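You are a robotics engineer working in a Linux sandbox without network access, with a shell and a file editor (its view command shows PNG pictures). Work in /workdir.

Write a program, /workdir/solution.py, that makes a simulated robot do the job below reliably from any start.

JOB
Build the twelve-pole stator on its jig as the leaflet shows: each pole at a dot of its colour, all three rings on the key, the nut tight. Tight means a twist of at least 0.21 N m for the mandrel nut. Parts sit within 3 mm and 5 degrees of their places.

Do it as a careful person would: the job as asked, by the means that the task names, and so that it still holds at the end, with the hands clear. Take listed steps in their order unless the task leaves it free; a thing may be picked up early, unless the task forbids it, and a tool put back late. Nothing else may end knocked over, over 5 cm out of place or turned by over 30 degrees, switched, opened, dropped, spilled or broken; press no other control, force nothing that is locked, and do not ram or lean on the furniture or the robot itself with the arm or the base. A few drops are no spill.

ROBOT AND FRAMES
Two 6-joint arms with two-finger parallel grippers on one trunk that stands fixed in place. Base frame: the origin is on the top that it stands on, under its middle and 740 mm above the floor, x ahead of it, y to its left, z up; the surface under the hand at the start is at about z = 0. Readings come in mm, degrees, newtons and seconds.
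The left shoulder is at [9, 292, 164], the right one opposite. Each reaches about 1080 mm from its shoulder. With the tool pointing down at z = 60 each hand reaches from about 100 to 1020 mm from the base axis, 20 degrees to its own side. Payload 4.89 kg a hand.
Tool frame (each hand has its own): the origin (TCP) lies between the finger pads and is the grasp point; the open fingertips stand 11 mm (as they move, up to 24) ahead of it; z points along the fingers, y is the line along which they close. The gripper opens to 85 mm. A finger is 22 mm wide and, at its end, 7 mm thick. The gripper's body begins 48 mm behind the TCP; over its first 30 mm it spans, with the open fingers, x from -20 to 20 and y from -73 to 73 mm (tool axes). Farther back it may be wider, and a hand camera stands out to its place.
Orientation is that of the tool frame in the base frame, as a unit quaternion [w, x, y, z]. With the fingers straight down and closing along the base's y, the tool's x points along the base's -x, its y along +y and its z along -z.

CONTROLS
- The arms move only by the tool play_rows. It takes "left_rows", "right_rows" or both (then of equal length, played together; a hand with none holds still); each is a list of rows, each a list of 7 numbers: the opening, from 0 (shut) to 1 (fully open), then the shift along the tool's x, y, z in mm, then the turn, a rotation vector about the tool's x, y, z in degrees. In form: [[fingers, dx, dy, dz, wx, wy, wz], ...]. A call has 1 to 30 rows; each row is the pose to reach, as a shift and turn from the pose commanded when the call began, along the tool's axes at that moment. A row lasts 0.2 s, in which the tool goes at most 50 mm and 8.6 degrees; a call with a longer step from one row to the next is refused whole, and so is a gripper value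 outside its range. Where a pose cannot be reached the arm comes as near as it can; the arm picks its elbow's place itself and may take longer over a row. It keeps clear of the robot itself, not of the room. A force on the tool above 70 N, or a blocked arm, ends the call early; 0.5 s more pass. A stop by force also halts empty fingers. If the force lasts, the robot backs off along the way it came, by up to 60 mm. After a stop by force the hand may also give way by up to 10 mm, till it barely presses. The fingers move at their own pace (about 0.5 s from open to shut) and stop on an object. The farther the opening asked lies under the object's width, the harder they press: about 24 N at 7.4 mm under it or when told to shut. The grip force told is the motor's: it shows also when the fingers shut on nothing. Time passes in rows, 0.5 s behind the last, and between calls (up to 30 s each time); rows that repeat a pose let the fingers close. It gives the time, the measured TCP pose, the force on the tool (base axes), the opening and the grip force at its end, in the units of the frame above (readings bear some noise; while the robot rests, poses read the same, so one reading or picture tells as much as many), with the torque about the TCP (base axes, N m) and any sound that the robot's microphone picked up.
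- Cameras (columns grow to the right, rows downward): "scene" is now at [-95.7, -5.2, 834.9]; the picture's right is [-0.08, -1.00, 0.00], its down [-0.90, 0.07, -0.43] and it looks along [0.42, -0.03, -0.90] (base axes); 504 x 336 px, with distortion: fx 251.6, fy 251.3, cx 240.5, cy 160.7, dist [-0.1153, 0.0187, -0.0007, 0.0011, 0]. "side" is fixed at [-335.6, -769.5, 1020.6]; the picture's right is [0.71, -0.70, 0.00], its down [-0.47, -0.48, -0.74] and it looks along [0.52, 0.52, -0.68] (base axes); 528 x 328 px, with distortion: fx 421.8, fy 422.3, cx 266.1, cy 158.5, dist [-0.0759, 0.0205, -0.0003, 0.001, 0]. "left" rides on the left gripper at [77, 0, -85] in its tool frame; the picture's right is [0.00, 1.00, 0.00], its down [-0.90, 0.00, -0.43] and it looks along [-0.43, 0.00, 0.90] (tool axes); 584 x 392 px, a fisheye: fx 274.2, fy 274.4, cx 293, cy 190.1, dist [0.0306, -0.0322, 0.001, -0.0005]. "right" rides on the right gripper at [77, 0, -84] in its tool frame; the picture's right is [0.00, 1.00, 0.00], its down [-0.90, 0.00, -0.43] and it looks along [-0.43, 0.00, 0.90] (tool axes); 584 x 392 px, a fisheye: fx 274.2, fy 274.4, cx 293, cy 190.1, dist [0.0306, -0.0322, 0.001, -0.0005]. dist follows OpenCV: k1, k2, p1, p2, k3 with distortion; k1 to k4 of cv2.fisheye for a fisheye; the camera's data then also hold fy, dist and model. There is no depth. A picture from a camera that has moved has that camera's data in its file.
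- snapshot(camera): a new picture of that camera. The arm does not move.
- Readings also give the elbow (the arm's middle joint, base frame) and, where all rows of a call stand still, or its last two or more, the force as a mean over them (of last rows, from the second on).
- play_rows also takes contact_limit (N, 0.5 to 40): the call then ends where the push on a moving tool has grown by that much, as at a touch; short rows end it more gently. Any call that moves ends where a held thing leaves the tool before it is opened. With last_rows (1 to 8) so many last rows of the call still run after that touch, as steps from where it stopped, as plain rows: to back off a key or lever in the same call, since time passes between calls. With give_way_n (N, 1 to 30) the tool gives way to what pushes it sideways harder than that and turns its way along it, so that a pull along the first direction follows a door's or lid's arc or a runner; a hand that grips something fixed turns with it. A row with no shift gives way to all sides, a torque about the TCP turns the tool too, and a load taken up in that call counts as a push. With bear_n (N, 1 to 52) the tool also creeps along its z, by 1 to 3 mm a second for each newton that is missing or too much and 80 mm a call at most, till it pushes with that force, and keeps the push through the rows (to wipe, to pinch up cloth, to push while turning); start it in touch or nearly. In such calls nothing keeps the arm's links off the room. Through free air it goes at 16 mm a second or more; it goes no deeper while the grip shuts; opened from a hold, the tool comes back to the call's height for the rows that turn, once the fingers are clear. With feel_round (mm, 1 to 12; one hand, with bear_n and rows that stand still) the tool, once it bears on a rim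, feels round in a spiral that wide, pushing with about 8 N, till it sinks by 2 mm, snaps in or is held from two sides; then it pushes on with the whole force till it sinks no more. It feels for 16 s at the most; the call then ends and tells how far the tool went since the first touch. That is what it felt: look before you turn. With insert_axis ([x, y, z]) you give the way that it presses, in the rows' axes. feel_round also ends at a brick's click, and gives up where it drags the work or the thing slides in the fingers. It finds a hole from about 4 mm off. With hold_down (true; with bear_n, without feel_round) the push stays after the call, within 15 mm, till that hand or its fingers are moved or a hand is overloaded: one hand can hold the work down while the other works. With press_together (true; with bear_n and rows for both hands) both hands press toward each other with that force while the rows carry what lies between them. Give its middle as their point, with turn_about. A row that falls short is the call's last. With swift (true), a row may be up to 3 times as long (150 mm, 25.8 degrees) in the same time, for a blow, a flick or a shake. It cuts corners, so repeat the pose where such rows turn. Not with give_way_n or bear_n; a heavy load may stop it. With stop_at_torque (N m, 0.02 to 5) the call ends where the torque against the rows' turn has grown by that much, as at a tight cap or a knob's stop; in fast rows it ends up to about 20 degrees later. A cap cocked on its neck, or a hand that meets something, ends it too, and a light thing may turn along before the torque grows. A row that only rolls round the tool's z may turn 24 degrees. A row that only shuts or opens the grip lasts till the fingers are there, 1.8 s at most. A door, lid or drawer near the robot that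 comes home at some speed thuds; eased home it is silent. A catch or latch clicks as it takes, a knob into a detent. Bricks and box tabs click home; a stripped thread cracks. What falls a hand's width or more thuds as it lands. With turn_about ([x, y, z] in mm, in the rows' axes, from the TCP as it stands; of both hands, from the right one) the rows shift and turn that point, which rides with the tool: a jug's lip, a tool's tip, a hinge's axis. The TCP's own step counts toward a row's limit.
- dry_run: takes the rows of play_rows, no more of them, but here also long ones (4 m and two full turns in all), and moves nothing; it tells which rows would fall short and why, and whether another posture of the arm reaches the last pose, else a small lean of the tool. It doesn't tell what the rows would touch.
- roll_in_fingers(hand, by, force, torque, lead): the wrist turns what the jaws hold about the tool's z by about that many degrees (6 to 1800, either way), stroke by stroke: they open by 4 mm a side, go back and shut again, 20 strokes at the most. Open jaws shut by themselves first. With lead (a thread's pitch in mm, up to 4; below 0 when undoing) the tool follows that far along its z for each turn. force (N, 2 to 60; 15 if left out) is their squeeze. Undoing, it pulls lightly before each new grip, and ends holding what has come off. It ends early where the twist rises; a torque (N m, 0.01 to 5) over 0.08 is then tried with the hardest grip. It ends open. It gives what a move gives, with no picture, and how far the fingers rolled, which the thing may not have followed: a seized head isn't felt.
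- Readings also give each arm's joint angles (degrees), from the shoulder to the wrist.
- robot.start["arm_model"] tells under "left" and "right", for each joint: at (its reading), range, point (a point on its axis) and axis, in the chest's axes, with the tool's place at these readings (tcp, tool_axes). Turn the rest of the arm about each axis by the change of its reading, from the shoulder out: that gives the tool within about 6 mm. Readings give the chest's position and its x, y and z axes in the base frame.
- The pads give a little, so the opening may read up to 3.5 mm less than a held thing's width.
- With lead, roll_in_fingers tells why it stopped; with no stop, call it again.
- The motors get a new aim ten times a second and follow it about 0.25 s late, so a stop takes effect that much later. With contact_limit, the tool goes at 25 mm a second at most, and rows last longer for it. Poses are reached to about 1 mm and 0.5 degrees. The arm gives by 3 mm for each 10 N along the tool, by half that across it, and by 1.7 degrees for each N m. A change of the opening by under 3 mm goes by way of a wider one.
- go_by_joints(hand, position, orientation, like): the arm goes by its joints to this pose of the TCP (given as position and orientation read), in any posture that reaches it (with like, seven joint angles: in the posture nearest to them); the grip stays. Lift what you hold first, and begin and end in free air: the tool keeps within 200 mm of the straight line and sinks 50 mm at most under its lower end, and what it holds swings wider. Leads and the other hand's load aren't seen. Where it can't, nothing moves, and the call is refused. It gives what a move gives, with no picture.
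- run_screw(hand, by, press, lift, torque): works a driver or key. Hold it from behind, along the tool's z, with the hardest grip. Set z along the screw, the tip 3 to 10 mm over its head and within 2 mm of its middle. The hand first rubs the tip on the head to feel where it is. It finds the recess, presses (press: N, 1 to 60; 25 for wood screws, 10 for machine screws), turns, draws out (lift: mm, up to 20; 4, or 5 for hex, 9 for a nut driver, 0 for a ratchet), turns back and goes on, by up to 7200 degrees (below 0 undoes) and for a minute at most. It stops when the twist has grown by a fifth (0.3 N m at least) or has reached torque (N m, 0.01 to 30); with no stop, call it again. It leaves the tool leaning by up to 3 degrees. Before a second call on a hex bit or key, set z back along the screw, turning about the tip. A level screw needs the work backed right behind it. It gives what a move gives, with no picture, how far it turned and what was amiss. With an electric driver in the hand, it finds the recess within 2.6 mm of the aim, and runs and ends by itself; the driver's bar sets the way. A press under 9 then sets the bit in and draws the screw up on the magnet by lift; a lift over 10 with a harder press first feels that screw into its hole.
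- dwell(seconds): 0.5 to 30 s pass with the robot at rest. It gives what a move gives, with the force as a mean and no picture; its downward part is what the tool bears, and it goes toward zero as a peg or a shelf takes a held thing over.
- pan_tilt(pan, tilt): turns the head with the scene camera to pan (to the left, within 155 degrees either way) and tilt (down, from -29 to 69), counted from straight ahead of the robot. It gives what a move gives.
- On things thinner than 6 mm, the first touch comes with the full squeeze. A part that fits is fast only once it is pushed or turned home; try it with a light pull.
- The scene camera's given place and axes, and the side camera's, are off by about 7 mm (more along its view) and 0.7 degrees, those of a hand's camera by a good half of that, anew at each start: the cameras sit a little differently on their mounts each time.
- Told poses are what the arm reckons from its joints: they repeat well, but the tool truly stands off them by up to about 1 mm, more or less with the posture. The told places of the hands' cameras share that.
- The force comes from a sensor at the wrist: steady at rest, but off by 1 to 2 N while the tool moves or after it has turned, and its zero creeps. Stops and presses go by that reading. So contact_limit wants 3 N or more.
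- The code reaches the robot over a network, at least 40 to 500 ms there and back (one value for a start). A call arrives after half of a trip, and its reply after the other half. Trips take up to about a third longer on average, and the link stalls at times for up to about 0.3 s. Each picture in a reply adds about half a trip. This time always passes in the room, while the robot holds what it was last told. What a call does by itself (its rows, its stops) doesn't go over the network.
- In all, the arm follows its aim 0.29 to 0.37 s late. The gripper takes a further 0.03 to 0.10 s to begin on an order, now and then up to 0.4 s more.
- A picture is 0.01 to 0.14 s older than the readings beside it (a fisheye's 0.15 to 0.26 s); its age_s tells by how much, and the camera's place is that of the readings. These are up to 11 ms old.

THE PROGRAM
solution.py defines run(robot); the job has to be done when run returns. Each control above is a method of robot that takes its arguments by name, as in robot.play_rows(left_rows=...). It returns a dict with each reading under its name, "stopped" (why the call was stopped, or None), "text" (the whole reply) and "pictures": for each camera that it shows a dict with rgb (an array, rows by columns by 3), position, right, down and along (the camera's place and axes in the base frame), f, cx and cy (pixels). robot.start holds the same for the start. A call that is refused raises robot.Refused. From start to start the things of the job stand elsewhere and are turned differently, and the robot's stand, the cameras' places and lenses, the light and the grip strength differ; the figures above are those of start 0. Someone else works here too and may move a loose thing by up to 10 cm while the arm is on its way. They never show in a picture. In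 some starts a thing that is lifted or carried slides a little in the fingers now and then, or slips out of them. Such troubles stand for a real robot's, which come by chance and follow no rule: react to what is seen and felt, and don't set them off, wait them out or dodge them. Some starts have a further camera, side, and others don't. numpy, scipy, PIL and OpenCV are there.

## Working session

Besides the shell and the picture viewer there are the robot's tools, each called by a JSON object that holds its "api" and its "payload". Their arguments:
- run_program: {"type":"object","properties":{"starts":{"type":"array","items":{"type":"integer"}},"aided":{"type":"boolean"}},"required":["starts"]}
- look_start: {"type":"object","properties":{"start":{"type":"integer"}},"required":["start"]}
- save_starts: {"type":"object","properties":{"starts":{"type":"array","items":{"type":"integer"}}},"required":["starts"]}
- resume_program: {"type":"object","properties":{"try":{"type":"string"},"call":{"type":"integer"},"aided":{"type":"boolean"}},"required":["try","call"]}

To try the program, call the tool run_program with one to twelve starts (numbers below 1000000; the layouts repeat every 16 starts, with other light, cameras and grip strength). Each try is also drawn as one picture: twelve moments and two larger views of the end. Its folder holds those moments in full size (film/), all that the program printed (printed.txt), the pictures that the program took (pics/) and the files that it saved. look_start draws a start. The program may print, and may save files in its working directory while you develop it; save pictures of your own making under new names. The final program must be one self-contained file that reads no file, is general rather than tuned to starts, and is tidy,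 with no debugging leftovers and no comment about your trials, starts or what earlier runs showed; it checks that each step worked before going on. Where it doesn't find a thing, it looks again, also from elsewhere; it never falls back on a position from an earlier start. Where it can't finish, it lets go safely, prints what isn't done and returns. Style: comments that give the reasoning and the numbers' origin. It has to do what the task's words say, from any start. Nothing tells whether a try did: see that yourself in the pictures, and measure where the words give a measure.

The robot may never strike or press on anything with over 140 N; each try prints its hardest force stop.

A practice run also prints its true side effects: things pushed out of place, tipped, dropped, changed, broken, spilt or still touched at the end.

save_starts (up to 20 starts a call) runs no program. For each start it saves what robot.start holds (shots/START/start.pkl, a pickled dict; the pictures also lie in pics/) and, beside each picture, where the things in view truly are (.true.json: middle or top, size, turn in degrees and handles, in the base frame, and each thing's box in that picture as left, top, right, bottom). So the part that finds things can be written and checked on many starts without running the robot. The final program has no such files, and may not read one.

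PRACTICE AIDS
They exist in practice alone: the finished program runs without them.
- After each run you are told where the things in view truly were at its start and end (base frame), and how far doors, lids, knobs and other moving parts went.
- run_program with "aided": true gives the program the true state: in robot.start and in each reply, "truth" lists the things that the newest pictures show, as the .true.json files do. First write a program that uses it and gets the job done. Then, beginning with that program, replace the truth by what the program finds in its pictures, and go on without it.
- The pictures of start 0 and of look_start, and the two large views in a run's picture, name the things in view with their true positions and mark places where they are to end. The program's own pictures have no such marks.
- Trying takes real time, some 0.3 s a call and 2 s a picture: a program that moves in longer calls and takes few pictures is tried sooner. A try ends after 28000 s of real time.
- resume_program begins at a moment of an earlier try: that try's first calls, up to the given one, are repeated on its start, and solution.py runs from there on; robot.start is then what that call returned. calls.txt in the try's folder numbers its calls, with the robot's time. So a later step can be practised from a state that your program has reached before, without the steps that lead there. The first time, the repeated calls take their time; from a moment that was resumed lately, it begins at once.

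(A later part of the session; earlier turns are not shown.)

```bash
cd /workdir; ls dev dev/src; wc -l dev/src/*; cat dev/mk.sh
```

```text
dev:
base0.py
cal0.py
cal1.py
cal_003_start0_left.pkl
cal_003_start0_right.pkl
cal_003_start5_left.pkl
cal_003_start5_right.pkl
d1.py
d2.py
d3.py
d4.py
d5.py
d6.py
d7.py
d8.py
d9.py
dbg.py
geo.py
m2.py
m3.py
meas.py
mk.sh
mont.py
opt_pole.py
rec.py
shapes_par.py
sol.py
src
t1.py
t2.py
tg.py
tl.py
v4.py

dev/src:
a_head.py
b_shapes.py
c_view.py
d_jig.py
e_parts.py
f_arm.py
g_cell.py
h_grips.py
i_bench.py
j_job.py
  102 dev/src/a_head.py
  169 dev/src/b_shapes.py
  245 dev/src/c_view.py
  115 dev/src/d_jig.py
  256 dev/src/e_parts.py
  267 dev/src/f_arm.py
  119 dev/src/g_cell.py
  102 dev/src/h_grips.py
  220 dev/src/i_bench.py
  166 dev/src/j_job.py
 1761 total
#!/bin/sh
cd /workdir/dev; cat src/*.py > sol.py; cat sol.py rec.py > ../solution.py; echo "log=print" >> sol.py
```

```bash
cd /workdir; cat dev/src/a_head.py dev/src/b_shapes.py
```

```text
"""Builds the twelve-pole stator on its jig.

The leaflet's order is: hub, four red, four yellow and four blue poles, locking
flange, star ring, terminal ring, nut.

The fits leave about a millimetre of play, less than the cameras and arms are off
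by. So each hand camera is first calibrated on the jig's twelve dots, every part is
located by fitting its model to the pictures, and a held part is lined up in a
picture that shows both it and the dots. Each step is checked by touch and by sight.

Units are mm, degrees and N. A pose is a 4 x 4 matrix in the base frame.
"""
import itertools

import cv2
import numpy as np
from scipy import fft, ndimage
from scipy.optimize import least_squares
from scipy.spatial.distance import cdist
from scipy.spatial.transform import Rotation


# ---------------------------------------------------------------- poses

def shift(x=0.0, y=0.0, z=0.0):
    pose = np.eye(4)
    pose[:3, 3] = x, y, z
    return pose


def turn(x=0.0, y=0.0, z=0.0):
    """The pose turned by the rotation vector (x, y, z)."""
    pose = np.eye(4)
    pose[:3, :3] = cv2.Rodrigues(np.radians([float(x), float(y), float(z)]))[0]
    return pose


def frame(x_axis, y_axis, z_axis, origin):
    pose = np.eye(4)
    pose[:3] = np.column_stack([x_axis, y_axis, z_axis, origin])
    return pose


def inverse(pose):
    return np.linalg.inv(pose)


def carry(pose, points):
    """Points given in the pose's frame, in the outer frame."""
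    return np.asarray(points, float) @ pose[:3, :3].T + pose[:3, 3]


def rotation_vector(pose):
    return Rotation.from_matrix(pose[:3, :3]).as_rotvec(degrees=True)


def nudge(step):
    """The pose for six numbers: a shift and a rotation vector."""
    return shift(*step[:3]) @ turn(*step[3:])


def difference(a, b):
    """The six numbers that take pose a to pose b, in a's axes."""
    relative = inverse(a) @ b
    return np.concatenate([relative[:3, 3], rotation_vector(relative)])


def apart(a, b):
    """Distance and angle between two poses."""
    step = difference(a, b)
    return length(step[:3]), length(step[3:])


def length(vector):
    return float(np.linalg.norm(vector))


def unit(vector):
    return np.asarray(vector, float) / length(vector)


def heading(pose):
    return np.degrees(np.arctan2(pose[1, 0], pose[0, 0]))


def tilt(pose):
    return np.degrees(np.arccos(np.clip(pose[2, 2], -1, 1)))


def wrap(angle):
    return (angle + 180.0) % 360.0 - 180.0


def polar(radius, angle):
    angle = np.radians(angle)
    return np.stack([radius * np.cos(angle), radius * np.sin(angle)], -1)


def at_height(points, z):
    return np.concatenate([points, np.full(points.shape[:-1] + (1,), float(z))], -1)


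# ---------------------------------------------------------------- models of the parts
# All sizes were measured in calibrated close-up pictures. A part's origin is the
# middle of its underside. The x axis points to a ring's keyway and to a pole's shoe.

PLASTIC, COPPER, STEEL = 1, 2, 3


class Shape:
    """A part as a stack of slabs along one axis, which makes it easy to draw from
    back to front. Faces that look alike share a tone; the tones' colours are left
    open, since they change with the light."""

    def __init__(self, axis, height):
        self.axis, self.height = axis, height
        self.middle = np.array([0.0, 0.0, height / 2])
        self.corners, self.faces, self.tones = [], [], 1

    def _outline(self, outline, level):
        points = np.roll(at_height(np.asarray(outline, float), level), self.axis + 1, axis=1)
        self.corners.extend(points)
        return np.arange(len(self.corners) - len(points), len(self.corners))

    def _walls(self, low, high, span, material, shades):
        for i, shade in zip(range(len(low)), itertools.cycle(shades)):
            j = (i + 1) % len(low)
            loop = np.array([low[i], low[j], high[j], high[i]])
            self.faces.append(([loop], span, False, self.tones + shade, material))
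        self.tones += max(shades) + 1

    def slab(self, start, end, outline, material, end_outline=None, hole=None, shades=(0,)):
        """Outlines run anticlockwise. The walls take the given shades in turn."""
        span = (start, end)
        low = [self._outline(outline, start)]
        high = [self._outline(outline if end_outline is None else end_outline, end)]
        self._walls(low[0], high[0], span, material, shades)
        if hole is not None:
            low.append(self._outline(hole[::-1], start))
            high.append(self._outline(hole[::-1], end))
            self._walls(low[1], high[1], span, material, (0,))
        self.faces.append(([loop[::-1] for loop in low], span, True, self.tones, material))
        self.faces.append((high, span, True, self.tones, material))
        self.tones += 1

    def finish(self):
        self.corners = np.array(self.corners)
        self.loops, *columns = zip(*self.faces)
        self.span, self.is_cap, tone, material = map(np.array, columns)
        self.tone, self.material = np.append(0, tone), np.append(0, material)  # 0: background
        rims = [self.corners[loops[0]] for loops in self.loops]
        self.centres = np.array([rim.mean(0) for rim in rims])
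        self.normals = np.array([unit(np.cross(rim, np.roll(rim, -1, 0)).sum(0)) for rim in rims])
        self.radius = np.linalg.norm(self.corners - self.middle, axis=1).max()
        return self

    def draw(self, in_camera, focal, size):
        """A pinhole picture that holds each pixel's face number, counted from 1."""
        eye = inverse(in_camera)[:3, 3]
        seen = carry(in_camera, self.corners)
        pixels = np.round((seen[:, :2] / seen[:, 2:] * focal + (size - 1) / 2) * 16).astype(np.int32)
        sight = eye - self.centres
        facing = (sight * self.normals).sum(1) > 0
        slab_gap = np.maximum(self.span[:, 0] - eye[self.axis], eye[self.axis] - self.span[:, 1])
        side_gap = np.linalg.norm(np.delete(sight, self.axis, 1), axis=1)
        picture = np.zeros((size, size), np.uint16)
        for face in np.lexsort((-side_gap, self.is_cap, -slab_gap)):
            if facing[face]:
                cv2.fillPoly(picture, [pixels[loop] for loop in self.loops[face]], int(face) + 1, shift=4)
        return picture


def circle(radius, corners=48):
    return polar(radius, np.arange(corners) * 360.0 / corners)


def oblong(half_width, low, high):
    return np.array([[-half_width, low], [half_width, low], [half_width, high], [-half_width, high]])


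def mirrored(right_half):
    right_half = np.array(right_half, float)
    return np.vstack([right_half, right_half[::-1] * [-1, 1]])


def turned(outline, angle):
    return carry(turn(z=angle), at_height(np.asarray(outline, float), 0))[:, :2]


KEYED_BORE = np.vstack([polar(10.35, np.linspace(13, 347, 28)), [[12.3, -2.3], [12.3, 2.3]]])
SLOT_ANGLES = 15.0 + 30.0 * np.arange(12)  # from the key, of the slots, the dots and the star ring's tabs


def pole_shape():
    def dovetail(half):
        return mirrored([[half - 1.5, 7.5], [half, 10.5], [half, 27.5]])

    def coil(half):
        return mirrored([[half - 3.5, 0.2], [half - 1.1, 1.3], [half, 3.7],
                         [half, 31.2], [half - 1.1, 33.6], [half - 3.5, 34.7]])

    shape = Shape(0, 41.4)
    shape.slab(-16.2, -10.3, dovetail(3.65), STEEL, dovetail(2.0), shades=(0, 0, 1))
    shape.slab(-10.3, -8.45, oblong(6.9, 0, 41.4), PLASTIC, shades=(0, 1))
    shape.slab(-8.45, 8.45, coil(6.85), COPPER, coil(10.6))
    shape.slab(-8.45, 8.45, oblong(2.9, 34.7, 36.5), PLASTIC, shades=(0, 1))
    shape.slab(8.45, 10.3, oblong(11.3, 0, 41.4), PLASTIC, shades=(0, 1))
    shape.slab(10.3, 12.5, oblong(12.55, 7.5, 27.5), STEEL, shades=(0, 1))
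    shape.slab(12.5, 13.85, oblong(12.55, 7.5, 27.5), STEEL, oblong(4.2, 7.5, 27.5), shades=(0, 1))
    return shape.finish()


def hub_shape():
    def slotted(mouth, floor):
        one = [polar(29.0, -15), [28.85, -mouth], [23.2, -floor], [23.2, floor], [28.85, mouth]]
        return np.vstack([turned(one, angle) for angle in SLOT_ANGLES])

    shape = Shape(2, 20.0)
    shape.slab(0, 18, slotted(2.3, 3.75), STEEL, hole=KEYED_BORE, shades=(0, 1, 2, 3, 0))
    shape.slab(18, 20, slotted(2.3, 3.75), STEEL, slotted(2.95, 4.7), hole=KEYED_BORE, shades=(0, 1, 2, 3, 0))
    return shape.finish()


def flange_shape():
    shape = Shape(2, 17.0)
    shape.slab(0, 3.5, circle(28.4), STEEL, hole=KEYED_BORE)
    shape.slab(3.5, 16.7, circle(16.9), STEEL, hole=KEYED_BORE)
    return shape.finish()


def star_ring_shape():
    shape = Shape(2, 9.0)
    for angle in SLOT_ANGLES:
        shape.slab(0, 0.5, turned(oblong(2, 26, 29.2), angle), COPPER)
        shape.tones = 1  # the tabs all look alike
    shape.tones = 3
    shape.slab(0.5, 8.4, circle(27.0), PLASTIC, hole=KEYED_BORE)
    shape.slab(8.4, 8.6, circle(24.05), COPPER, hole=circle(21.05))
    return shape.finish()


POSTS = {"blue": 34.3, "yellow": 0.0, "red": -34.3}  # the terminal ring's, from its keyway


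def terminal_ring_shape():
    shape = Shape(2, 8.0)
    shape.slab(0, 8, circle(28.5), PLASTIC, hole=KEYED_BORE)
    for angle in POSTS.values():
        shape.slab(8, 11.5, circle(4.3, 16) + polar(23.0, angle), STEEL)
    return shape.finish()


def nut_shape():
    shape, bore = Shape(2, 21.5), circle(4.3, 16)
    shape.slab(0, 3, circle(14.0, 32), STEEL)
    shape.slab(3, 11.5, circle(8.0, 24), STEEL, hole=bore)
    shape.slab(11.5, 21.5, circle(15.0, 32), STEEL, hole=bore)
    return shape.finish()


POLE_COLOURS = ("red", "yellow", "blue")
POLE = pole_shape()
SHAPES = {"hub": hub_shape(), "flange": flange_shape(), "star ring": star_ring_shape(),
          "terminal ring": terminal_ring_shape(), "nut": nut_shape(), **dict.fromkeys(POLE_COLOURS, POLE)}

# The jig's origin lies on the bench under the mandrel; its x axis points to the key.
PLATE_RADIUS, PLATE_TOP, STUD_TOP = 75.0, 10.0, 82.0
DOTS = at_height(polar(64.0, SLOT_ANGLES), PLATE_TOP)
DOT_COLOURS = POLE_COLOURS * 4
```

```bash
cd /workdir; cat dev/src/c_view.py dev/src/d_jig.py
```

```text
# ---------------------------------------------------------------- pictures

# A hand camera's nominal place on the tool: it looks 25.5 degrees inward.
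NOMINAL_MOUNT = shift(77.0, 0.0, -85.0) @ turn(y=-25.5) @ turn(z=90.0)


def fingertip(opening):
    """How far the fingertips stand ahead of the TCP. They swing on 57 mm links,
    from 11 mm when open to 24 mm when shut."""
    return 24.8 - 57.0 + np.sqrt(57.0 ** 2 - (opening / 2 - 5.0) ** 2)


def gripper_boxes(opening):
    """Boxes (low corner, high corner) in the tool frame that enclose the gripper:
    pad, bracket, knuckle and links of each finger, then the palm."""
    y, z = opening / 2, fingertip(opening)
    finger = np.array([[[-11, y, z - 38], [11, y + 7, z]],
                       [[-8, y + 7, z - 38], [8, y + 13.5, z - 6]],
                       [[-14, y, z - 58], [14, y + 37, z - 38]],
                       [[-20, min(y, 20), -75], [20, max(y + 37, 64), z - 50]]], float)
    other = np.sort(finger * [1, -1, 1], axis=1)
    return np.concatenate([finger, other, [[[-38, -42, -140], [38, 42, -60]]]])


def balanced(rgb):
    """Takes out the colour cast: most of what is pale in a picture is the grey bench."""
    pixels = rgb[::4, ::4].reshape(-1, 3)
    pale = pixels[(pixels.min(1) > 0.7 * pixels.max(1)) & (pixels.min(1) > 60) & (pixels.max(1) < 240)]
    if len(pale) < 100:
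        return rgb
    return rgb / np.median(pale / pale.mean(1, keepdims=True), 0)


HUES = {"red": (-25, 9), "copper": (9, 37), "yellow": (37, 68), "green": (95, 170), "blue": (205, 250)}


def colour_maps(rgb):
    """For each colour, how surely each pixel has it (0 to 1)."""
    hue, saturation, value = cv2.split(cv2.cvtColor(cv2.GaussianBlur(rgb, (0, 0), 0.7).clip(0), cv2.COLOR_RGB2HSV))
    vivid = np.clip((saturation * value / (value + 12) - 0.16) / 0.14, 0, 1)  # 12 hushes the grain in the dark
    return {name: vivid * np.clip(((high - low) / 2 - np.abs(wrap(hue - (low + high) / 2))) / 6 + 0.5, 0, 1)
            for name, (low, high) in HUES.items()}


def level_grid(low, high, pitch, z):
    """Points of a level rectangle; the first index runs along x."""
    axes = [np.arange(a, b + pitch / 2, pitch) for a, b in zip(low, high)]
    return at_height(np.stack(np.meshgrid(*axes, indexing="ij"), -1), z)


class View:
    """A picture with the pose of its camera, and the screens (obstacles) that may hide things in it."""

    def __init__(self, picture, camera, hand=None, tool=None, screens=()):
        self.rgb = balanced(np.asarray(picture["rgb"], np.float32))
        self.camera, self.hand, self.tool, self.screens = camera, hand, tool, screens
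        self.focal = np.array([picture["f"], picture.get("fy", picture["f"])])
        self.centre = np.array([picture["cx"], picture["cy"]])
        self.fisheye = picture.get("model") == "fisheye"
        self.dist = np.append(picture.get("dist", []), np.zeros(5))

    def project(self, points):
        """Pixels of points in the base frame; far outside the picture where unseen."""
        x, y, z = np.moveaxis(carry(inverse(self.camera), points), -1, 0)
        k = self.dist
        off_axis = np.arctan2(np.hypot(x, y), z)
        if self.fisheye:
            t = off_axis ** 2
            scale = off_axis * (1 + t * (k[0] + t * (k[1] + t * (k[2] + t * k[3])))) / (np.hypot(x, y) + 1e-9)
            u, v = x * scale, y * scale
        else:
            x, y = x / np.maximum(z, 1.0), y / np.maximum(z, 1.0)
            t = x * x + y * y
            scale = 1 + t * (k[0] + t * (k[1] + t * k[4]))
            u = x * scale + 2 * k[2] * x * y + k[3] * (t + 2 * x * x)
            v = y * scale + 2 * k[3] * x * y + k[2] * (t + 2 * y * y)
        pixels = np.stack([u, v], -1) * self.focal + self.centre
        # The fisheye's image circle ends at 60 degrees.
        return np.where(off_axis[..., None] < np.radians(58), pixels, -1000.0)

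    def sample(self, points):
        """Colours at a grid of points, and which of them lie in the picture."""
        pixels = self.project(points).astype(np.float32)
        inside = ((pixels > 1) & (pixels < np.array(self.rgb.shape[1::-1]) - 2)).all(-1)
        return cv2.remap(self.rgb, pixels, None, cv2.INTER_CUBIC, borderMode=cv2.BORDER_REPLICATE), inside

    def screen_depth(self, points):
        """Where the line of sight to each point meets a screen, as a share of
        the way to the point; infinite where it doesn't."""
        eye = self.camera[:3, 3]
        sights = (points - eye).reshape(-1, 3).astype(np.float32)

        def entry(sights, to_box, half):
            steps = 1 / (to_box[:3, :3].astype(np.float32) @ sights.T + 1e-9)
            cuts = [(side - carry(to_box, eye)).astype(np.float32)[:, None] * steps for side in (-half, half)]
            enter, leave = np.minimum(*cuts).max(0), np.maximum(*cuts).min(0)
            return np.where((enter < leave) & (enter > 0), enter, np.inf)

        depth = np.full(len(sights), np.inf, np.float32)
        for to_box, half, rounding in self.screens:
            if entry(sights[::len(sights) // 300 + 1], to_box, half + rounding + 6).min() < np.inf:  # most are far off
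                depth = np.minimum(depth, entry(sights, to_box, half + 0.8 * rounding))
        return depth.reshape(points.shape[:-1])

    def shows(self, points):
        return self.sample(points)[1] & (self.screen_depth(points) > 1)


class Patch:
    """The surroundings of one point in a view, as a small pinhole picture."""

    def __init__(self, view, point, size, pitch):
        """size is in pixels, pitch in mm per pixel at the point."""
        eye = view.camera[:3, 3]
        along = unit(point - eye)
        right = unit(np.cross(view.camera[:3, 1], along))
        # The odd roll keeps upright edges off the pixel grid, so that rounding averages out.
        self.camera = frame(right, np.cross(along, right), along, eye) @ turn(z=17)
        self.size, self.distance = size, length(point - eye)
        self.focal = self.distance / pitch
        steps = (np.arange(size) - (size - 1) / 2) / self.focal
        self.rays = at_height(np.stack(np.meshgrid(steps, steps), -1), 1)
        points = carry(self.camera, self.rays)
        self.rgb, self.inside = view.sample(points)
        self.screen = view.screen_depth(points)


# ---------------------------------------------------------------- fitting a model to pictures

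CELL = 10  # pixels a side within which a face has one colour
FINE = 4   # the model is drawn this much finer than the picture


def cells(picture):
    """Cuts a picture into cells: (cell, pixel, channel)."""
    n = len(picture) // CELL
    return picture.reshape(n, CELL, n, CELL, -1).swapaxes(1, 2).reshape(n * n, CELL * CELL, -1)


def grow(mask, pixels):
    return cv2.dilate(mask.astype(np.uint8), np.ones((2 * pixels + 1,) * 2, np.uint8)) > 0


def compare(shape, pose, patch, blur):
    """How well the shape's edges explain a patch, and the way to a better pose.

    In each cell the colours of the faces are fitted by least squares, so that only
    the edges' places count and not light, shadow or gloss. Cells that stay badly
    explained (clutter, the coil's texture) weigh little.
    Returns each cell's gain (the log ratio of its unexplained variance without and
    with the edges) and the normal equations for a step of the pose about its middle.
    """
    in_camera = inverse(patch.camera) @ pose
    n = patch.size
    faces = shape.draw(in_camera, patch.focal * FINE, n * FINE)
    pixel = np.arange(n * n).reshape(n, n).repeat(FINE, 0).repeat(FINE, 1)
    cover = np.bincount((pixel * shape.tones + shape.tone[faces]).ravel(), minlength=n * n * shape.tones)
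    cover = cv2.GaussianBlur(cover.reshape(n, n, -1).astype(np.float32) / FINE ** 2, (0, 0), blur)

    face = faces[FINE // 2::FINE, FINE // 2::FINE].astype(int) - 1
    normals = shape.normals @ in_camera[:3, :3].T
    offsets = (normals * carry(in_camera, shape.centres)).sum(1)
    middle = carry(in_camera, shape.middle)
    depth = offsets[face] / np.minimum((normals[face] * patch.rays).sum(-1), -1e-3)
    far = middle[2] + shape.radius
    depth = np.where(face < 0, far, np.clip(depth, middle[2] - shape.radius, far)).astype(np.float32)
    screened = np.isfinite(patch.screen)
    screen_outline = grow(screened, 2) & grow(~screened, 2) & (face < 0)
    usable = patch.inside & ~screen_outline & ~grow((face >= 0) & (patch.screen < depth - 3), 2)
    depth = cv2.erode(depth, np.ones((5, 5), np.uint8))  # an edge moves with the nearer face

    slope_y, slope_x = np.gradient(cover, axis=(0, 1))
    edge = cells((np.abs(slope_x) + np.abs(slope_y)).sum(-1) * usable).sum((1, 2))
    active = (edge > 0.8 * CELL) & (cells(usable).mean((1, 2)) > 0.4)
    if not active.any():
        return np.zeros(0), np.zeros((6, 6)), np.zeros(6)
    mask = cells(usable)[active].astype(np.float32)
    count = mask.sum(1, keepdims=True)

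    def centred(picture):
        values = cells(picture.astype(np.float32))[active]
        return (values - (values * mask).sum(1, keepdims=True) / count) * mask

    def explain(basis, values):
        across = basis.swapaxes(1, 2)
        weights = np.linalg.solve(across @ basis + 0.1 * np.eye(basis.shape[2], dtype=np.float32), across @ values)
        return weights, values - basis @ weights

    def variance(rest):
        return 2.0 + (rest ** 2).sum((1, 2)) / (3 * count.ravel())  # 2.0: the least grain

    seen, ramps = centred(patch.rgb), centred(patch.rays[..., :2] * patch.focal / CELL)
    basis = np.concatenate([cells(cover)[active] * mask, ramps], 2)
    colours, rest = explain(basis, seen)
    gain = np.log(variance(explain(ramps, seen)[1]) / variance(rest))

    rays, depth = cells(patch.rays)[active], cells(depth)[active]
    axes = in_camera[:3, :3].T
    arm = (rays * depth - middle)[..., None, :]
    motion = np.concatenate([np.broadcast_to(axes, arm.shape[:2] + (3, 3)), np.radians(np.cross(axes, arm))], 2)
    flow = (motion[..., :2] - rays[..., None, :2] * motion[..., 2:]) * (patch.focal / depth)[..., None]
    slopes = np.stack([cells(s)[active] * mask @ colours[:, :-2] for s in (slope_x, slope_y)], -1)
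    change = -(slopes @ flow.swapaxes(2, 3).astype(np.float32))
    change = explain(basis, change.reshape(len(basis), -1, 18))[1].reshape(len(basis), -1, 6)
    # Neighbouring pixels and the three colours share their errors: 30 count as one.
    weighted = (change / (30 * variance(rest))[:, None, None]).reshape(-1, 6)
    return gain, weighted.T @ change.reshape(-1, 6), weighted.T @ rest.ravel()


def patch_round(shape, pose, view, coarseness=1.0):
    middle = carry(pose, shape.middle)
    pitch = coarseness * length(middle - view.camera[:3, 3]) / view.focal[0]
    size = CELL * int(np.ceil((2.1 * shape.radius / pitch + 8) / CELL))
    patch = Patch(view, middle, size, pitch)
    patch.rgb = cv2.GaussianBlur(patch.rgb, (0, 0), 0.6)
    return patch


FREE = np.array([20.0, 20.0, 20.0, 20.0, 20.0, 20.0])


def fit(shape, pose, views, leeway=FREE, expected=None, stages=(2.0, 1.0), axes=np.eye(4)):
    """Refines a pose on several views, from coarse pixels to fine ones.

    leeway holds how far the pose may differ from the expected one (standard
    deviations along and about the axes, which are given in the part's frame).
    Returns the pose and its score: the mean gain of the cells with edges.
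    """
    to_middle = shift(*shape.middle)
    expected = pose if expected is None else expected
    both = np.kron(np.eye(2), axes[:3, :3])
    stiffness = both @ np.diag(np.asarray(leeway, float) ** -2) @ both.T
    for coarseness in stages:
        patches = [patch_round(shape, pose, view, coarseness) for view in views]
        for _ in range(10):
            gains, hessians, slopes = zip(*(compare(shape, pose, patch, 0.7 + 0.3 / coarseness) for patch in patches))
            pull = stiffness @ difference(pose @ to_middle, expected @ to_middle)
            step = np.linalg.solve(sum(hessians) + stiffness, sum(slopes) + pull)
            pose = pose @ to_middle @ nudge(step) @ inverse(to_middle)
            if length(step[:3]) < 0.03 * coarseness and length(step[3:]) < 0.1 * coarseness:
                break
    gains = np.concatenate(gains)
    return pose, float(gains.sum() / (len(gains) + 3))


# ---------------------------------------------------------------- finding the jig and the leaflet

def find_jig(view):
    """The jig's rough pose from its pattern of dots (which repeats every 90 degrees)."""
    pitch = 2.0
    grid = level_grid((0, -400), (600, 400), pitch, PLATE_TOP)
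    rgb, inside = view.sample(grid)
    maps = colour_maps(rgb)
    spots = {name: np.minimum(cv2.GaussianBlur(maps[name] * inside, (0, 0), 2) * 4, 1) for name in POLE_COLOURS}
    best, jig = 7.0, None  # more than seven of the twelve dots have to show
    for angle in range(0, 90, 3):
        offsets = np.round(turned(DOTS[:, :2], angle) / pitch).astype(int)
        votes = sum(np.roll(spots[name], -offset, (0, 1)) for name, offset in zip(DOT_COLOURS, offsets))
        votes = cv2.GaussianBlur(votes, (0, 0), 1)
        if votes.max() > best:
            best, jig = votes.max(), shift(*grid.reshape(-1, 3)[votes.argmax(), :2]) @ turn(z=angle)
    return jig


def find_dots(view, jig):
    """Numbers and pixels of the dots that show whole near where the jig's pose puts them."""
    window = level_grid((-12, -12), (12, 12), 0.5, 0)
    offsets = window[..., :2].reshape(-1, 2)
    numbers, pixels = [], []
    for number, dot in enumerate(carry(jig, DOTS)):
        for _ in range(4):
            rgb, inside = view.sample(dot + window)
            rgb = cv2.GaussianBlur(rgb, (0, 0), 1)
            saturation = np.ptp(rgb, axis=-1) / (rgb.max(-1) + 8)
            plate, paint = np.percentile(saturation, [40, 95])
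            weights = np.clip((saturation - plate) / (paint - plate + 1e-6) * 3 - 1, 0, 1).ravel() + 1e-9
            dot[:2] += weights @ offsets / weights.sum()
        radii = 2 * np.sqrt(np.linalg.eigvalsh(np.cov(offsets.T, aweights=weights)))
        coloured = colour_maps(rgb)[DOT_COLOURS[number]].ravel() @ weights > 0.3 * weights.sum()
        if inside.all() and coloured and 4.5 < radii[0] and radii[1] < min(6.2, 1.1 * radii[0]):  # a dot's is 5 mm
            numbers.append(number)
            pixels.append(view.project(dot))
    return numbers, np.reshape(pixels, (-1, 2))


def calibrate(views, jig):
    """The camera's true mount and the jig's pose, from views of the dots from all sides.

    Also returns the misfit in pixels, which is infinite if too few dots were seen.
    """
    mount = NOMINAL_MOUNT
    for _ in range(2):
        found = [find_dots(view, jig) for view in views]
        if sum(len(numbers) >= 6 for numbers, _ in found) < 4:
            return mount, jig, np.inf

        def poses(x, start=jig):
            return NOMINAL_MOUNT @ nudge(x[:6]), shift(*x[6:9]) @ start @ turn(z=x[9])

        def misfit(x):
            mount, jig = poses(x)
            errors = [x[:3] / 30, x[3:6] / 3, [jig[2, 3]]]  # the mount is near its nominal place, the bench at z = 0
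            for view, (numbers, pixels) in zip(views, found):
                view.camera = view.tool @ mount
                errors.append((view.project(carry(jig, DOTS[numbers])) - pixels).ravel())
            return np.concatenate(errors)

        best = least_squares(misfit, np.zeros(10), loss="soft_l1", f_scale=0.5).x
        mount, jig = poses(best)
    return mount, jig, float(np.median(np.abs(misfit(best))))


def jig_seen_in(view, jig):
    """The jig's pose by the dots in one view. That takes out the arm's error in this posture."""
    numbers, pixels = find_dots(view, jig)
    if len(numbers) < 3:
        log('  dots', len(numbers))
        return jig

    def misfit(offset):
        return np.append(view.project(carry(shift(*offset) @ jig, DOTS[numbers])) - pixels, offset / 2)

    offset = least_squares(misfit, np.zeros(2), loss="soft_l1", f_scale=0.5).x
    log('  dots', len(numbers), offset)
    return shift(*offset) @ jig if length(offset) < 2.5 else jig


def face_the_key(views, jig):
    """Of the four headings that the dots allow, the one with the dark key on the mandrel."""
    strip = np.array([[[12.0, y, z] for y in (-5, -1, 1, 5)] for z in range(24, 64, 2)])

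    def darkness(pose):
        facing = [view for view in views if carry(inverse(pose), view.camera[:3, 3])[0] > 30]
        shades = [view.sample(carry(pose, strip))[0].mean((0, 2)) for view in facing]
        return max((1 - shade[1:3].mean() / min(shade[0], shade[3]) for shade in shades), default=0.0)

    return max((jig @ turn(z=angle) for angle in (0, 90, 180, 270)), key=darkness)


LEAFLET_WIDTH, LEAFLET_HEIGHT, LEAFLET_LEAN = 420.0, 297.0, 31.0  # an A3 sheet that leans back


def find_leaflet(view):
    """The pose of the middle of the leaflet's foot: where its outline has bright paper just inside."""
    half, margin = LEAFLET_WIDTH / 2, 8.0
    pairs = [[[0, y, z + inward], [0, y, z - inward]] for y in np.linspace(-190, 190, 8)
             for z, inward in ((0, margin), (LEAFLET_HEIGHT, -margin))]
    pairs += [[[0, y + inward, z], [0, y - inward, z]] for z in np.linspace(20, 270, 6)
              for y, inward in ((-half, margin), (half, -margin))]
    feet = level_grid((380, -350), (700, 350), 6.0, 5.0).reshape(-1, 1, 3)
    best, foot = -np.inf, None
    for angle in range(-24, 25, 2):
        outline = carry(turn(z=angle) @ turn(y=LEAFLET_LEAN), pairs).reshape(1, -1, 3)
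        shade = np.log(view.sample(feet + outline)[0].min(-1).clip(1))
        votes = (shade[:, ::2] - shade[:, 1::2]).clip(-0.2, 0.2).sum(1)
        if votes.max() > best:
            best, foot = votes.max(), shift(*feet[votes > votes.max() - 0.05, 0].mean(0)) @ turn(z=angle)
    return foot
```

```bash
cd /workdir; cat dev/src/e_parts.py
```

```text
# ---------------------------------------------------------------- finding the parts

PAINT = {"terminal ring": "green", **{colour: colour for colour in POLE_COLOURS}}


def edge_field(picture, faint):
    """Each pixel's edge direction as cosine and sine of twice its angle, so that it
    doesn't matter which side is darker. Faint edges and soft shadows count little."""
    sharp = cv2.GaussianBlur(picture, (0, 0), 0.7) - 0.8 * cv2.GaussianBlur(picture, (0, 0), 2.5)
    dx, dy = (cv2.Sobel(sharp, cv2.CV_32F, *order, scale=1 / 8) for order in ((1, 0), (0, 1)))
    xx, yy, xy = (np.einsum("ijk,ijk->ij", *pair) for pair in ((dx, dx), (dy, dy), (dx, dy)))
    nearby = cv2.GaussianBlur(xx + yy, (0, 0), 2)
    return np.dstack([xx - yy, 2 * xy]) / (xx + yy + 0.5 * nearby + faint ** 2)[..., None]


class Traits:
    """What a view shows round a point, and what a model would show there: edges, paint and copper."""

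    def __init__(self, view, point, span, pitch):
        self.pitch = max(pitch, length(point - view.camera[:3, 3]) / view.focal[0])
        size = int(span / self.pitch) * 2 + 3
        self.patch = Patch(view, point, 2 * size, self.pitch / 2)
        rgb = cv2.resize(self.patch.rgb, (size, size), interpolation=cv2.INTER_AREA)
        hidden = grow(~self.patch.inside | (self.patch.screen < self.patch.distance), 3)
        self.usable = (~hidden[::2, ::2]).astype(np.float32)
        self.colours = colour_maps(rgb)
        self.edges = edge_field(np.log(rgb.clip(0) + 15), 0.015)

    def spectrum(self, picture):
        return fft.rfft2(np.atleast_3d(picture).transpose(2, 0, 1), (fft.next_fast_len(len(self.usable), True),) * 2)

    def seen(self, name):
        paint = self.colours[PAINT[name]] if name in PAINT else 0 * self.usable
        return np.dstack([self.edges, paint, self.colours["copper"]]) * self.usable[..., None]

    def expected(self, name, attitude):
        """The model with its middle in the middle of the patch."""
        shape = SHAPES[name]
        size = int(shape.radius / self.pitch) * 2 + 3
        in_camera = inverse(self.patch.camera) @ attitude
        in_camera[:3, 3] = [0, 0, self.patch.distance] - in_camera[:3, :3] @ shape.middle
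        cap, plastic = np.append(False, shape.is_cap), shape.material == PLASTIC
        # Any shades will do that differ between caps, walls, materials and background.
        shades = np.column_stack([cap * (1 + 0.4 * np.sin(2.4 * shape.tone)), 0.4 * (shape.tone > 0) + plastic,
                                  plastic * (name in PAINT), shape.material == COPPER]).astype(np.float32)
        picture = cv2.resize(shades[shape.draw(in_camera, self.patch.focal, 2 * size)], (size, size),
                             interpolation=cv2.INTER_AREA)
        return np.dstack([edge_field(cv2.GaussianBlur(picture, (0, 0), 0.6), 0.03), picture[..., 2:]])

    def match(self, spectrum, expected, points):
        """How much of the expected traits shows with the model's middle at each point,
        and how much of them is in sight there. spectrum is that of the traits seen."""
        local = carry(inverse(self.patch.camera), points)
        margin = len(expected) // 2
        in_sight = cv2.blur(self.usable, (margin, margin))[margin:-margin, margin:-margin] * (expected ** 2).sum()
        shown = fft.irfft2((spectrum * self.spectrum(expected).conj()).sum(0), (spectrum.shape[1],) * 2)
        pixels = (local[..., :2] / local[..., 2:] * self.patch.focal / 2 + len(in_sight) // 2).astype(np.float32)
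        return cv2.remap(np.dstack([shown[:len(in_sight), :len(in_sight)], in_sight]), pixels, None, cv2.INTER_LINEAR)


def best_views(views, point, count):
    """The views that see the surroundings of a point from nearest and most from above."""
    around = point + level_grid((-20, -20), (20, 20), 20, 0)

    def worth(view):
        sight = view.camera[:3, 3] - point
        return view.shows(around).mean() ** 2 * sight[2] / length(sight) ** 2

    worths = np.array([worth(view) for view in views])
    return [views[i] for i in np.argsort(-worths)[:count] if worths[i] > 0.45 * worths.max()]


def resting_height(shape, attitude):
    """Of the part's middle over what it lies on."""
    return -((shape.corners - shape.middle) @ attitude[2, :3]).min()


def floor_points(centre, reach, pitch, heights):
    return np.vstack([level_grid(centre[:2] - reach, centre[:2] + reach, pitch, z) for z in heights])


def search(name, traits, points, attitudes):
    """Rests the model on each point in each attitude. Returns each attitude's best pose, best first."""
    shape, spectra, found = SHAPES[name], [trait.spectrum(trait.seen(name)) for trait in traits], []
    for attitude in attitudes:
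        middles = points + [0, 0, resting_height(shape, attitude)]
        shown, in_sight = np.moveaxis(sum(trait.match(spectrum, trait.expected(name, attitude), middles)
                                          for trait, spectrum in zip(traits, spectra)), -1, 0)
        evidence = shown / np.sqrt(np.maximum(in_sight, 0.5 * in_sight.max() + 1))
        best = np.unravel_index(evidence.argmax(), evidence.shape)
        found.append((evidence[best], shift(*middles[best]) @ attitude @ shift(*-shape.middle)))
    return [pose for _, pose in sorted(found, key=lambda entry: -entry[0])]


def attitude_of(pose):
    return shift(*-pose[:3, 3]) @ pose


def standing(name):
    """The upright attitudes that look different, the keyway aside."""
    angles = {"hub": range(0, 30, 5), "star ring": range(0, 30, 5), "flange": [0], "nut": [0]}
    return [turn(z=angle) for angle in angles.get(name, range(0, 360, 10))]


def fallen(name):
    """All other attitudes: 30 degrees apart for a pole, on edge or upside down for a round part."""
    if name in POLE_COLOURS:
        leans = [turn(y=lean) @ turn(z=roll) for lean in range(30, 181, 30)
                 for roll in np.arange(0, 360, 360 / max(1, 4 * round(3 * np.sin(np.radians(lean)))))]
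    else:
        leans = [turn(y=lean) for lean in (15, 90, 165)]
    upside_down = [] if name in POLE_COLOURS else [attitude @ turn(y=180) for attitude in standing(name)]
    return [turn(z=angle) @ lean for lean in leans for angle in range(0, 360, 30)] + upside_down


def likeness(name, pose, views):
    """The shares of the model's edges and of its telling colour that the views show in their places."""
    shape, shown, in_sight = SHAPES[name], np.zeros(4), np.zeros(4)
    for view in views:
        traits = Traits(view, carry(pose, shape.middle), shape.radius, 0.7)
        expected = traits.expected(name, pose)
        shown += (expected * traits.seen(name)).sum((0, 1))
        in_sight += (expected ** 2 * traits.usable[..., None]).sum((0, 1))
    edges, paint, copper = np.add.reduceat(shown, [0, 2, 3]) / (np.add.reduceat(in_sight, [0, 2, 3]) + 5)
    return edges, paint if name in PAINT else copper if name == "star ring" else 1.0


class Part:
    """A part as fitted to some views, from a first guess at its pose."""

    def __init__(self, name, guess, views, leeway=(20, 20, 3, 5, 5, 20), **options):
        self.name, self.shape, self.failures = name, SHAPES[name], 0
        if name in ("flange", "nut"):  # their outlines don't tell their turn
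            leeway = (*leeway[:5], 0.01)
        self.pose, self.score = fit(self.shape, guess, views, leeway, **options)
        self.edges, self.colour = likeness(name, self.pose, views)
        # True fits score above 0.9, and show half of their edges and of their colour.
        self.convincing = self.score > 0.6 and self.edges > 0.35 and self.colour > 0.35
        self.merit = self.score * self.edges * min(self.colour, 0.8)

    @property
    def middle(self):
        return carry(self.pose, self.shape.middle)

    def shows_in(self, view):
        """False if the view has the part's place in sight, but not the part."""
        return view.shows(carry(self.pose, self.shape.corners)[None]).mean() < 0.5 or min(likeness(self.name, self.pose, [view])) > 0.27

    def refitted(self, views):
        """A closer fit. A part that is nearly upright stands flat."""
        if tilt(self.pose) > 2.5:
            return Part(self.name, self.pose, views, FREE, stages=(1.0,))
        flat = shift(*self.middle) @ turn(z=heading(self.pose)) @ shift(*-self.shape.middle)
        return Part(self.name, flat, views, (20, 20, 3, 0.05, 0.05, 20), stages=(1.0,))

    def blocks(self):
        """The part as obstacles."""
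        if self.shape is POLE:
            return [block((-10.3, -11.3, 0), (10.3, 11.3, 41.4), self.pose), block((-16, -12, 7), (14, 12, 28), self.pose)]
        return drum(self.shape.corners[:, 0].max(), 0, max(self.shape.height, 18), self.pose)  # 18: the terminal posts


def locate(name, point, reach, views, may_have_fallen=False):
    """The best fit of a part within some reach of a point."""
    shape = SHAPES[name]
    traits = [Traits(view, np.append(point[:2], shape.height / 2), 1.3 * reach + shape.radius + 8, 1.0) for view in views]
    guesses = search(name, traits, floor_points(point, reach, 1.0, (0, 4)), standing(name))  # a tray is 4 mm thick
    others = [guess for guess in guesses if apart(guess, guesses[0])[1] > 40]
    parts = [Part(name, guess, views) for guess in guesses[:1] + others[:1]]
    if may_have_fallen:
        heights = (0, 4, 8, 12)
        for guess in search(name, traits, floor_points(point, reach, 1.5, heights), fallen(name))[:4]:
            for step in (12, 5):
                nearby = [attitude_of(guess) @ turn(*angles) for angles in itertools.product((0, -step, step), repeat=3)]
                guess = search(name, traits, floor_points(carry(guess, shape.middle), 6, 1.0, heights), nearby)[0]
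            parts.append(Part(name, guess, views, FREE))
            parts[-1].merit *= 0.9  # in doubt, it stands
    return max(parts, key=lambda part: part.merit)


def find_keyway(part, views):
    """Turns a ring's pose so that its x axis points to the keyway: the stretch just outside
    the bore that doesn't look like the face beside it. Returns whether that is beyond doubt."""
    width, signs = 23, np.zeros(360)  # in degrees
    rings = np.stack([at_height(circle(radius, 360), part.shape.height - 0.3) for radius in (11.2, 11.7, 13.8, 14.3)])
    for view in views:
        centred, _ = fit(part.shape, part.pose, [view], (2, 2, 0.01, 0.01, 0.01, 0.01), stages=(1.0,))
        points = carry(centred, rings)
        shade = ndimage.gaussian_filter1d(np.log(view.sample(points)[0].clip(0) + 15), 2, axis=1, mode="wrap")
        odd = ndimage.uniform_filter1d(np.linalg.norm(shade[:2].mean(0) - shade[2:].mean(0), axis=1), width, mode="wrap")
        sides = np.array([np.roll(odd, width), np.roll(odd, -width)])
        clear = ndimage.minimum_filter1d(view.shows(points).all(0), 3 * width, mode="wrap")
        signs += clear * (odd - (sides.max(0) + sides.mean(0)) / 2)
    angle = int(signs.argmax())
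    # Teeth, tabs and posts tell the turn more finely, if only up to their own spacing.
    spacing = {"flange": 1, "terminal ring": 360}.get(part.name, 30)
    part.pose = part.pose @ turn(z=spacing * round(angle / spacing))
    return part.name == "terminal ring" or signs[angle] > 2.2 * max(np.roll(signs, -angle)[25:-25].max(), 0.08)


def spot(views, low, high):
    """Points in a rectangle of the bench where a part may be: (paint or None, point), the likeliest first."""
    tile, pitch, spots = 96.0, 1.6, []
    disc = (np.hypot(*np.mgrid[-8:9, -8:9]) < 8).astype(np.float32)  # about a pole's width
    for centre in level_grid(np.add(low, tile / 2), high, tile, 15).reshape(-1, 3):
        traits = [Traits(view, centre, 118, pitch) for view in best_views(views, centre, 3)]
        points = floor_points(centre, tile / 2 + 12, pitch, [2])
        # The flange's model answers to all three rings. The bars are half of what true parts reach.
        for name, bar in {"red": 0.12, "yellow": 0.12, "blue": 0.12, "flange": 0.3, "nut": 0.38, "hub": 0.17}.items():
            if name in POLE_COLOURS:
                trials = [[(trait.colours[name] * trait.usable, disc) for trait in traits]]
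            else:
                trials = [[(trait.seen(name), trait.expected(name, attitude)) for trait in traits]
                          for attitude in standing(name)[::2]]
            share = np.zeros(points.shape[:2])
            for trial in trials if traits else ():
                sums = sum(cv2.dilate(trait.match(trait.spectrum(seen), expected, points + SHAPES[name].middle), None)
                           for trait, (seen, expected) in zip(traits, trial))
                share = np.maximum(share, sums[..., 0] / np.maximum(sums[..., 1], 0.4 * sums[..., 1].max() + 1))
            share = cv2.GaussianBlur(share, (0, 0), 0.8)
            peaks = ((share > bar) & (share == ndimage.maximum_filter(share, 25)))[1:-1, 1:-1]
            spots += [(value / bar, PAINT.get(name), point)
                      for value, point in zip(share[1:-1, 1:-1][peaks], points[1:-1, 1:-1][peaks])]
    return [entry[1:] for entry in sorted(spots, key=lambda entry: -entry[0])]


def identify(paint, point, views):
    """The part at a spotted point, or None."""
    near = best_views(views, point, 5)
    for hand in dict.fromkeys(view.hand for view in near):  # one arm's views at a time: the two differ by up to 2 mm
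        own = [view for view in near if view.hand == hand][:3]
        if paint:
            fits = [locate(paint, point, 14, own)]
            fits += [] if fits[0].convincing else [locate(paint, point, 14, own[:2], may_have_fallen=True)]
        else:
            fits = [locate(name, point, 10, own) for name in SHAPES if name not in POLE_COLOURS]
        fits = [part for part in fits if part.convincing]
        if fits:
            # The steel parts' models fit the coloured rings nearly as well as their own do.
            return max(fits, key=lambda part: ("ring" in part.name, part.merit))
    return None


def find_parts(views, low, high, is_free):
    """The parts that the views show in a rectangle of the bench, where is_free(point) allows one."""
    parts, tried = [], []
    for paint, point in spot(views, low, high):
        known = [length((part.middle - point)[:2]) < part.shape.radius for part in parts]
        known += [other == paint and length(place - point) < 8 for other, place in tried]
        if is_free(point) and not any(known):
            tried.append((paint, point))
            part = identify(paint, point, views)
            parts += [part] if part else []
    return parts
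```

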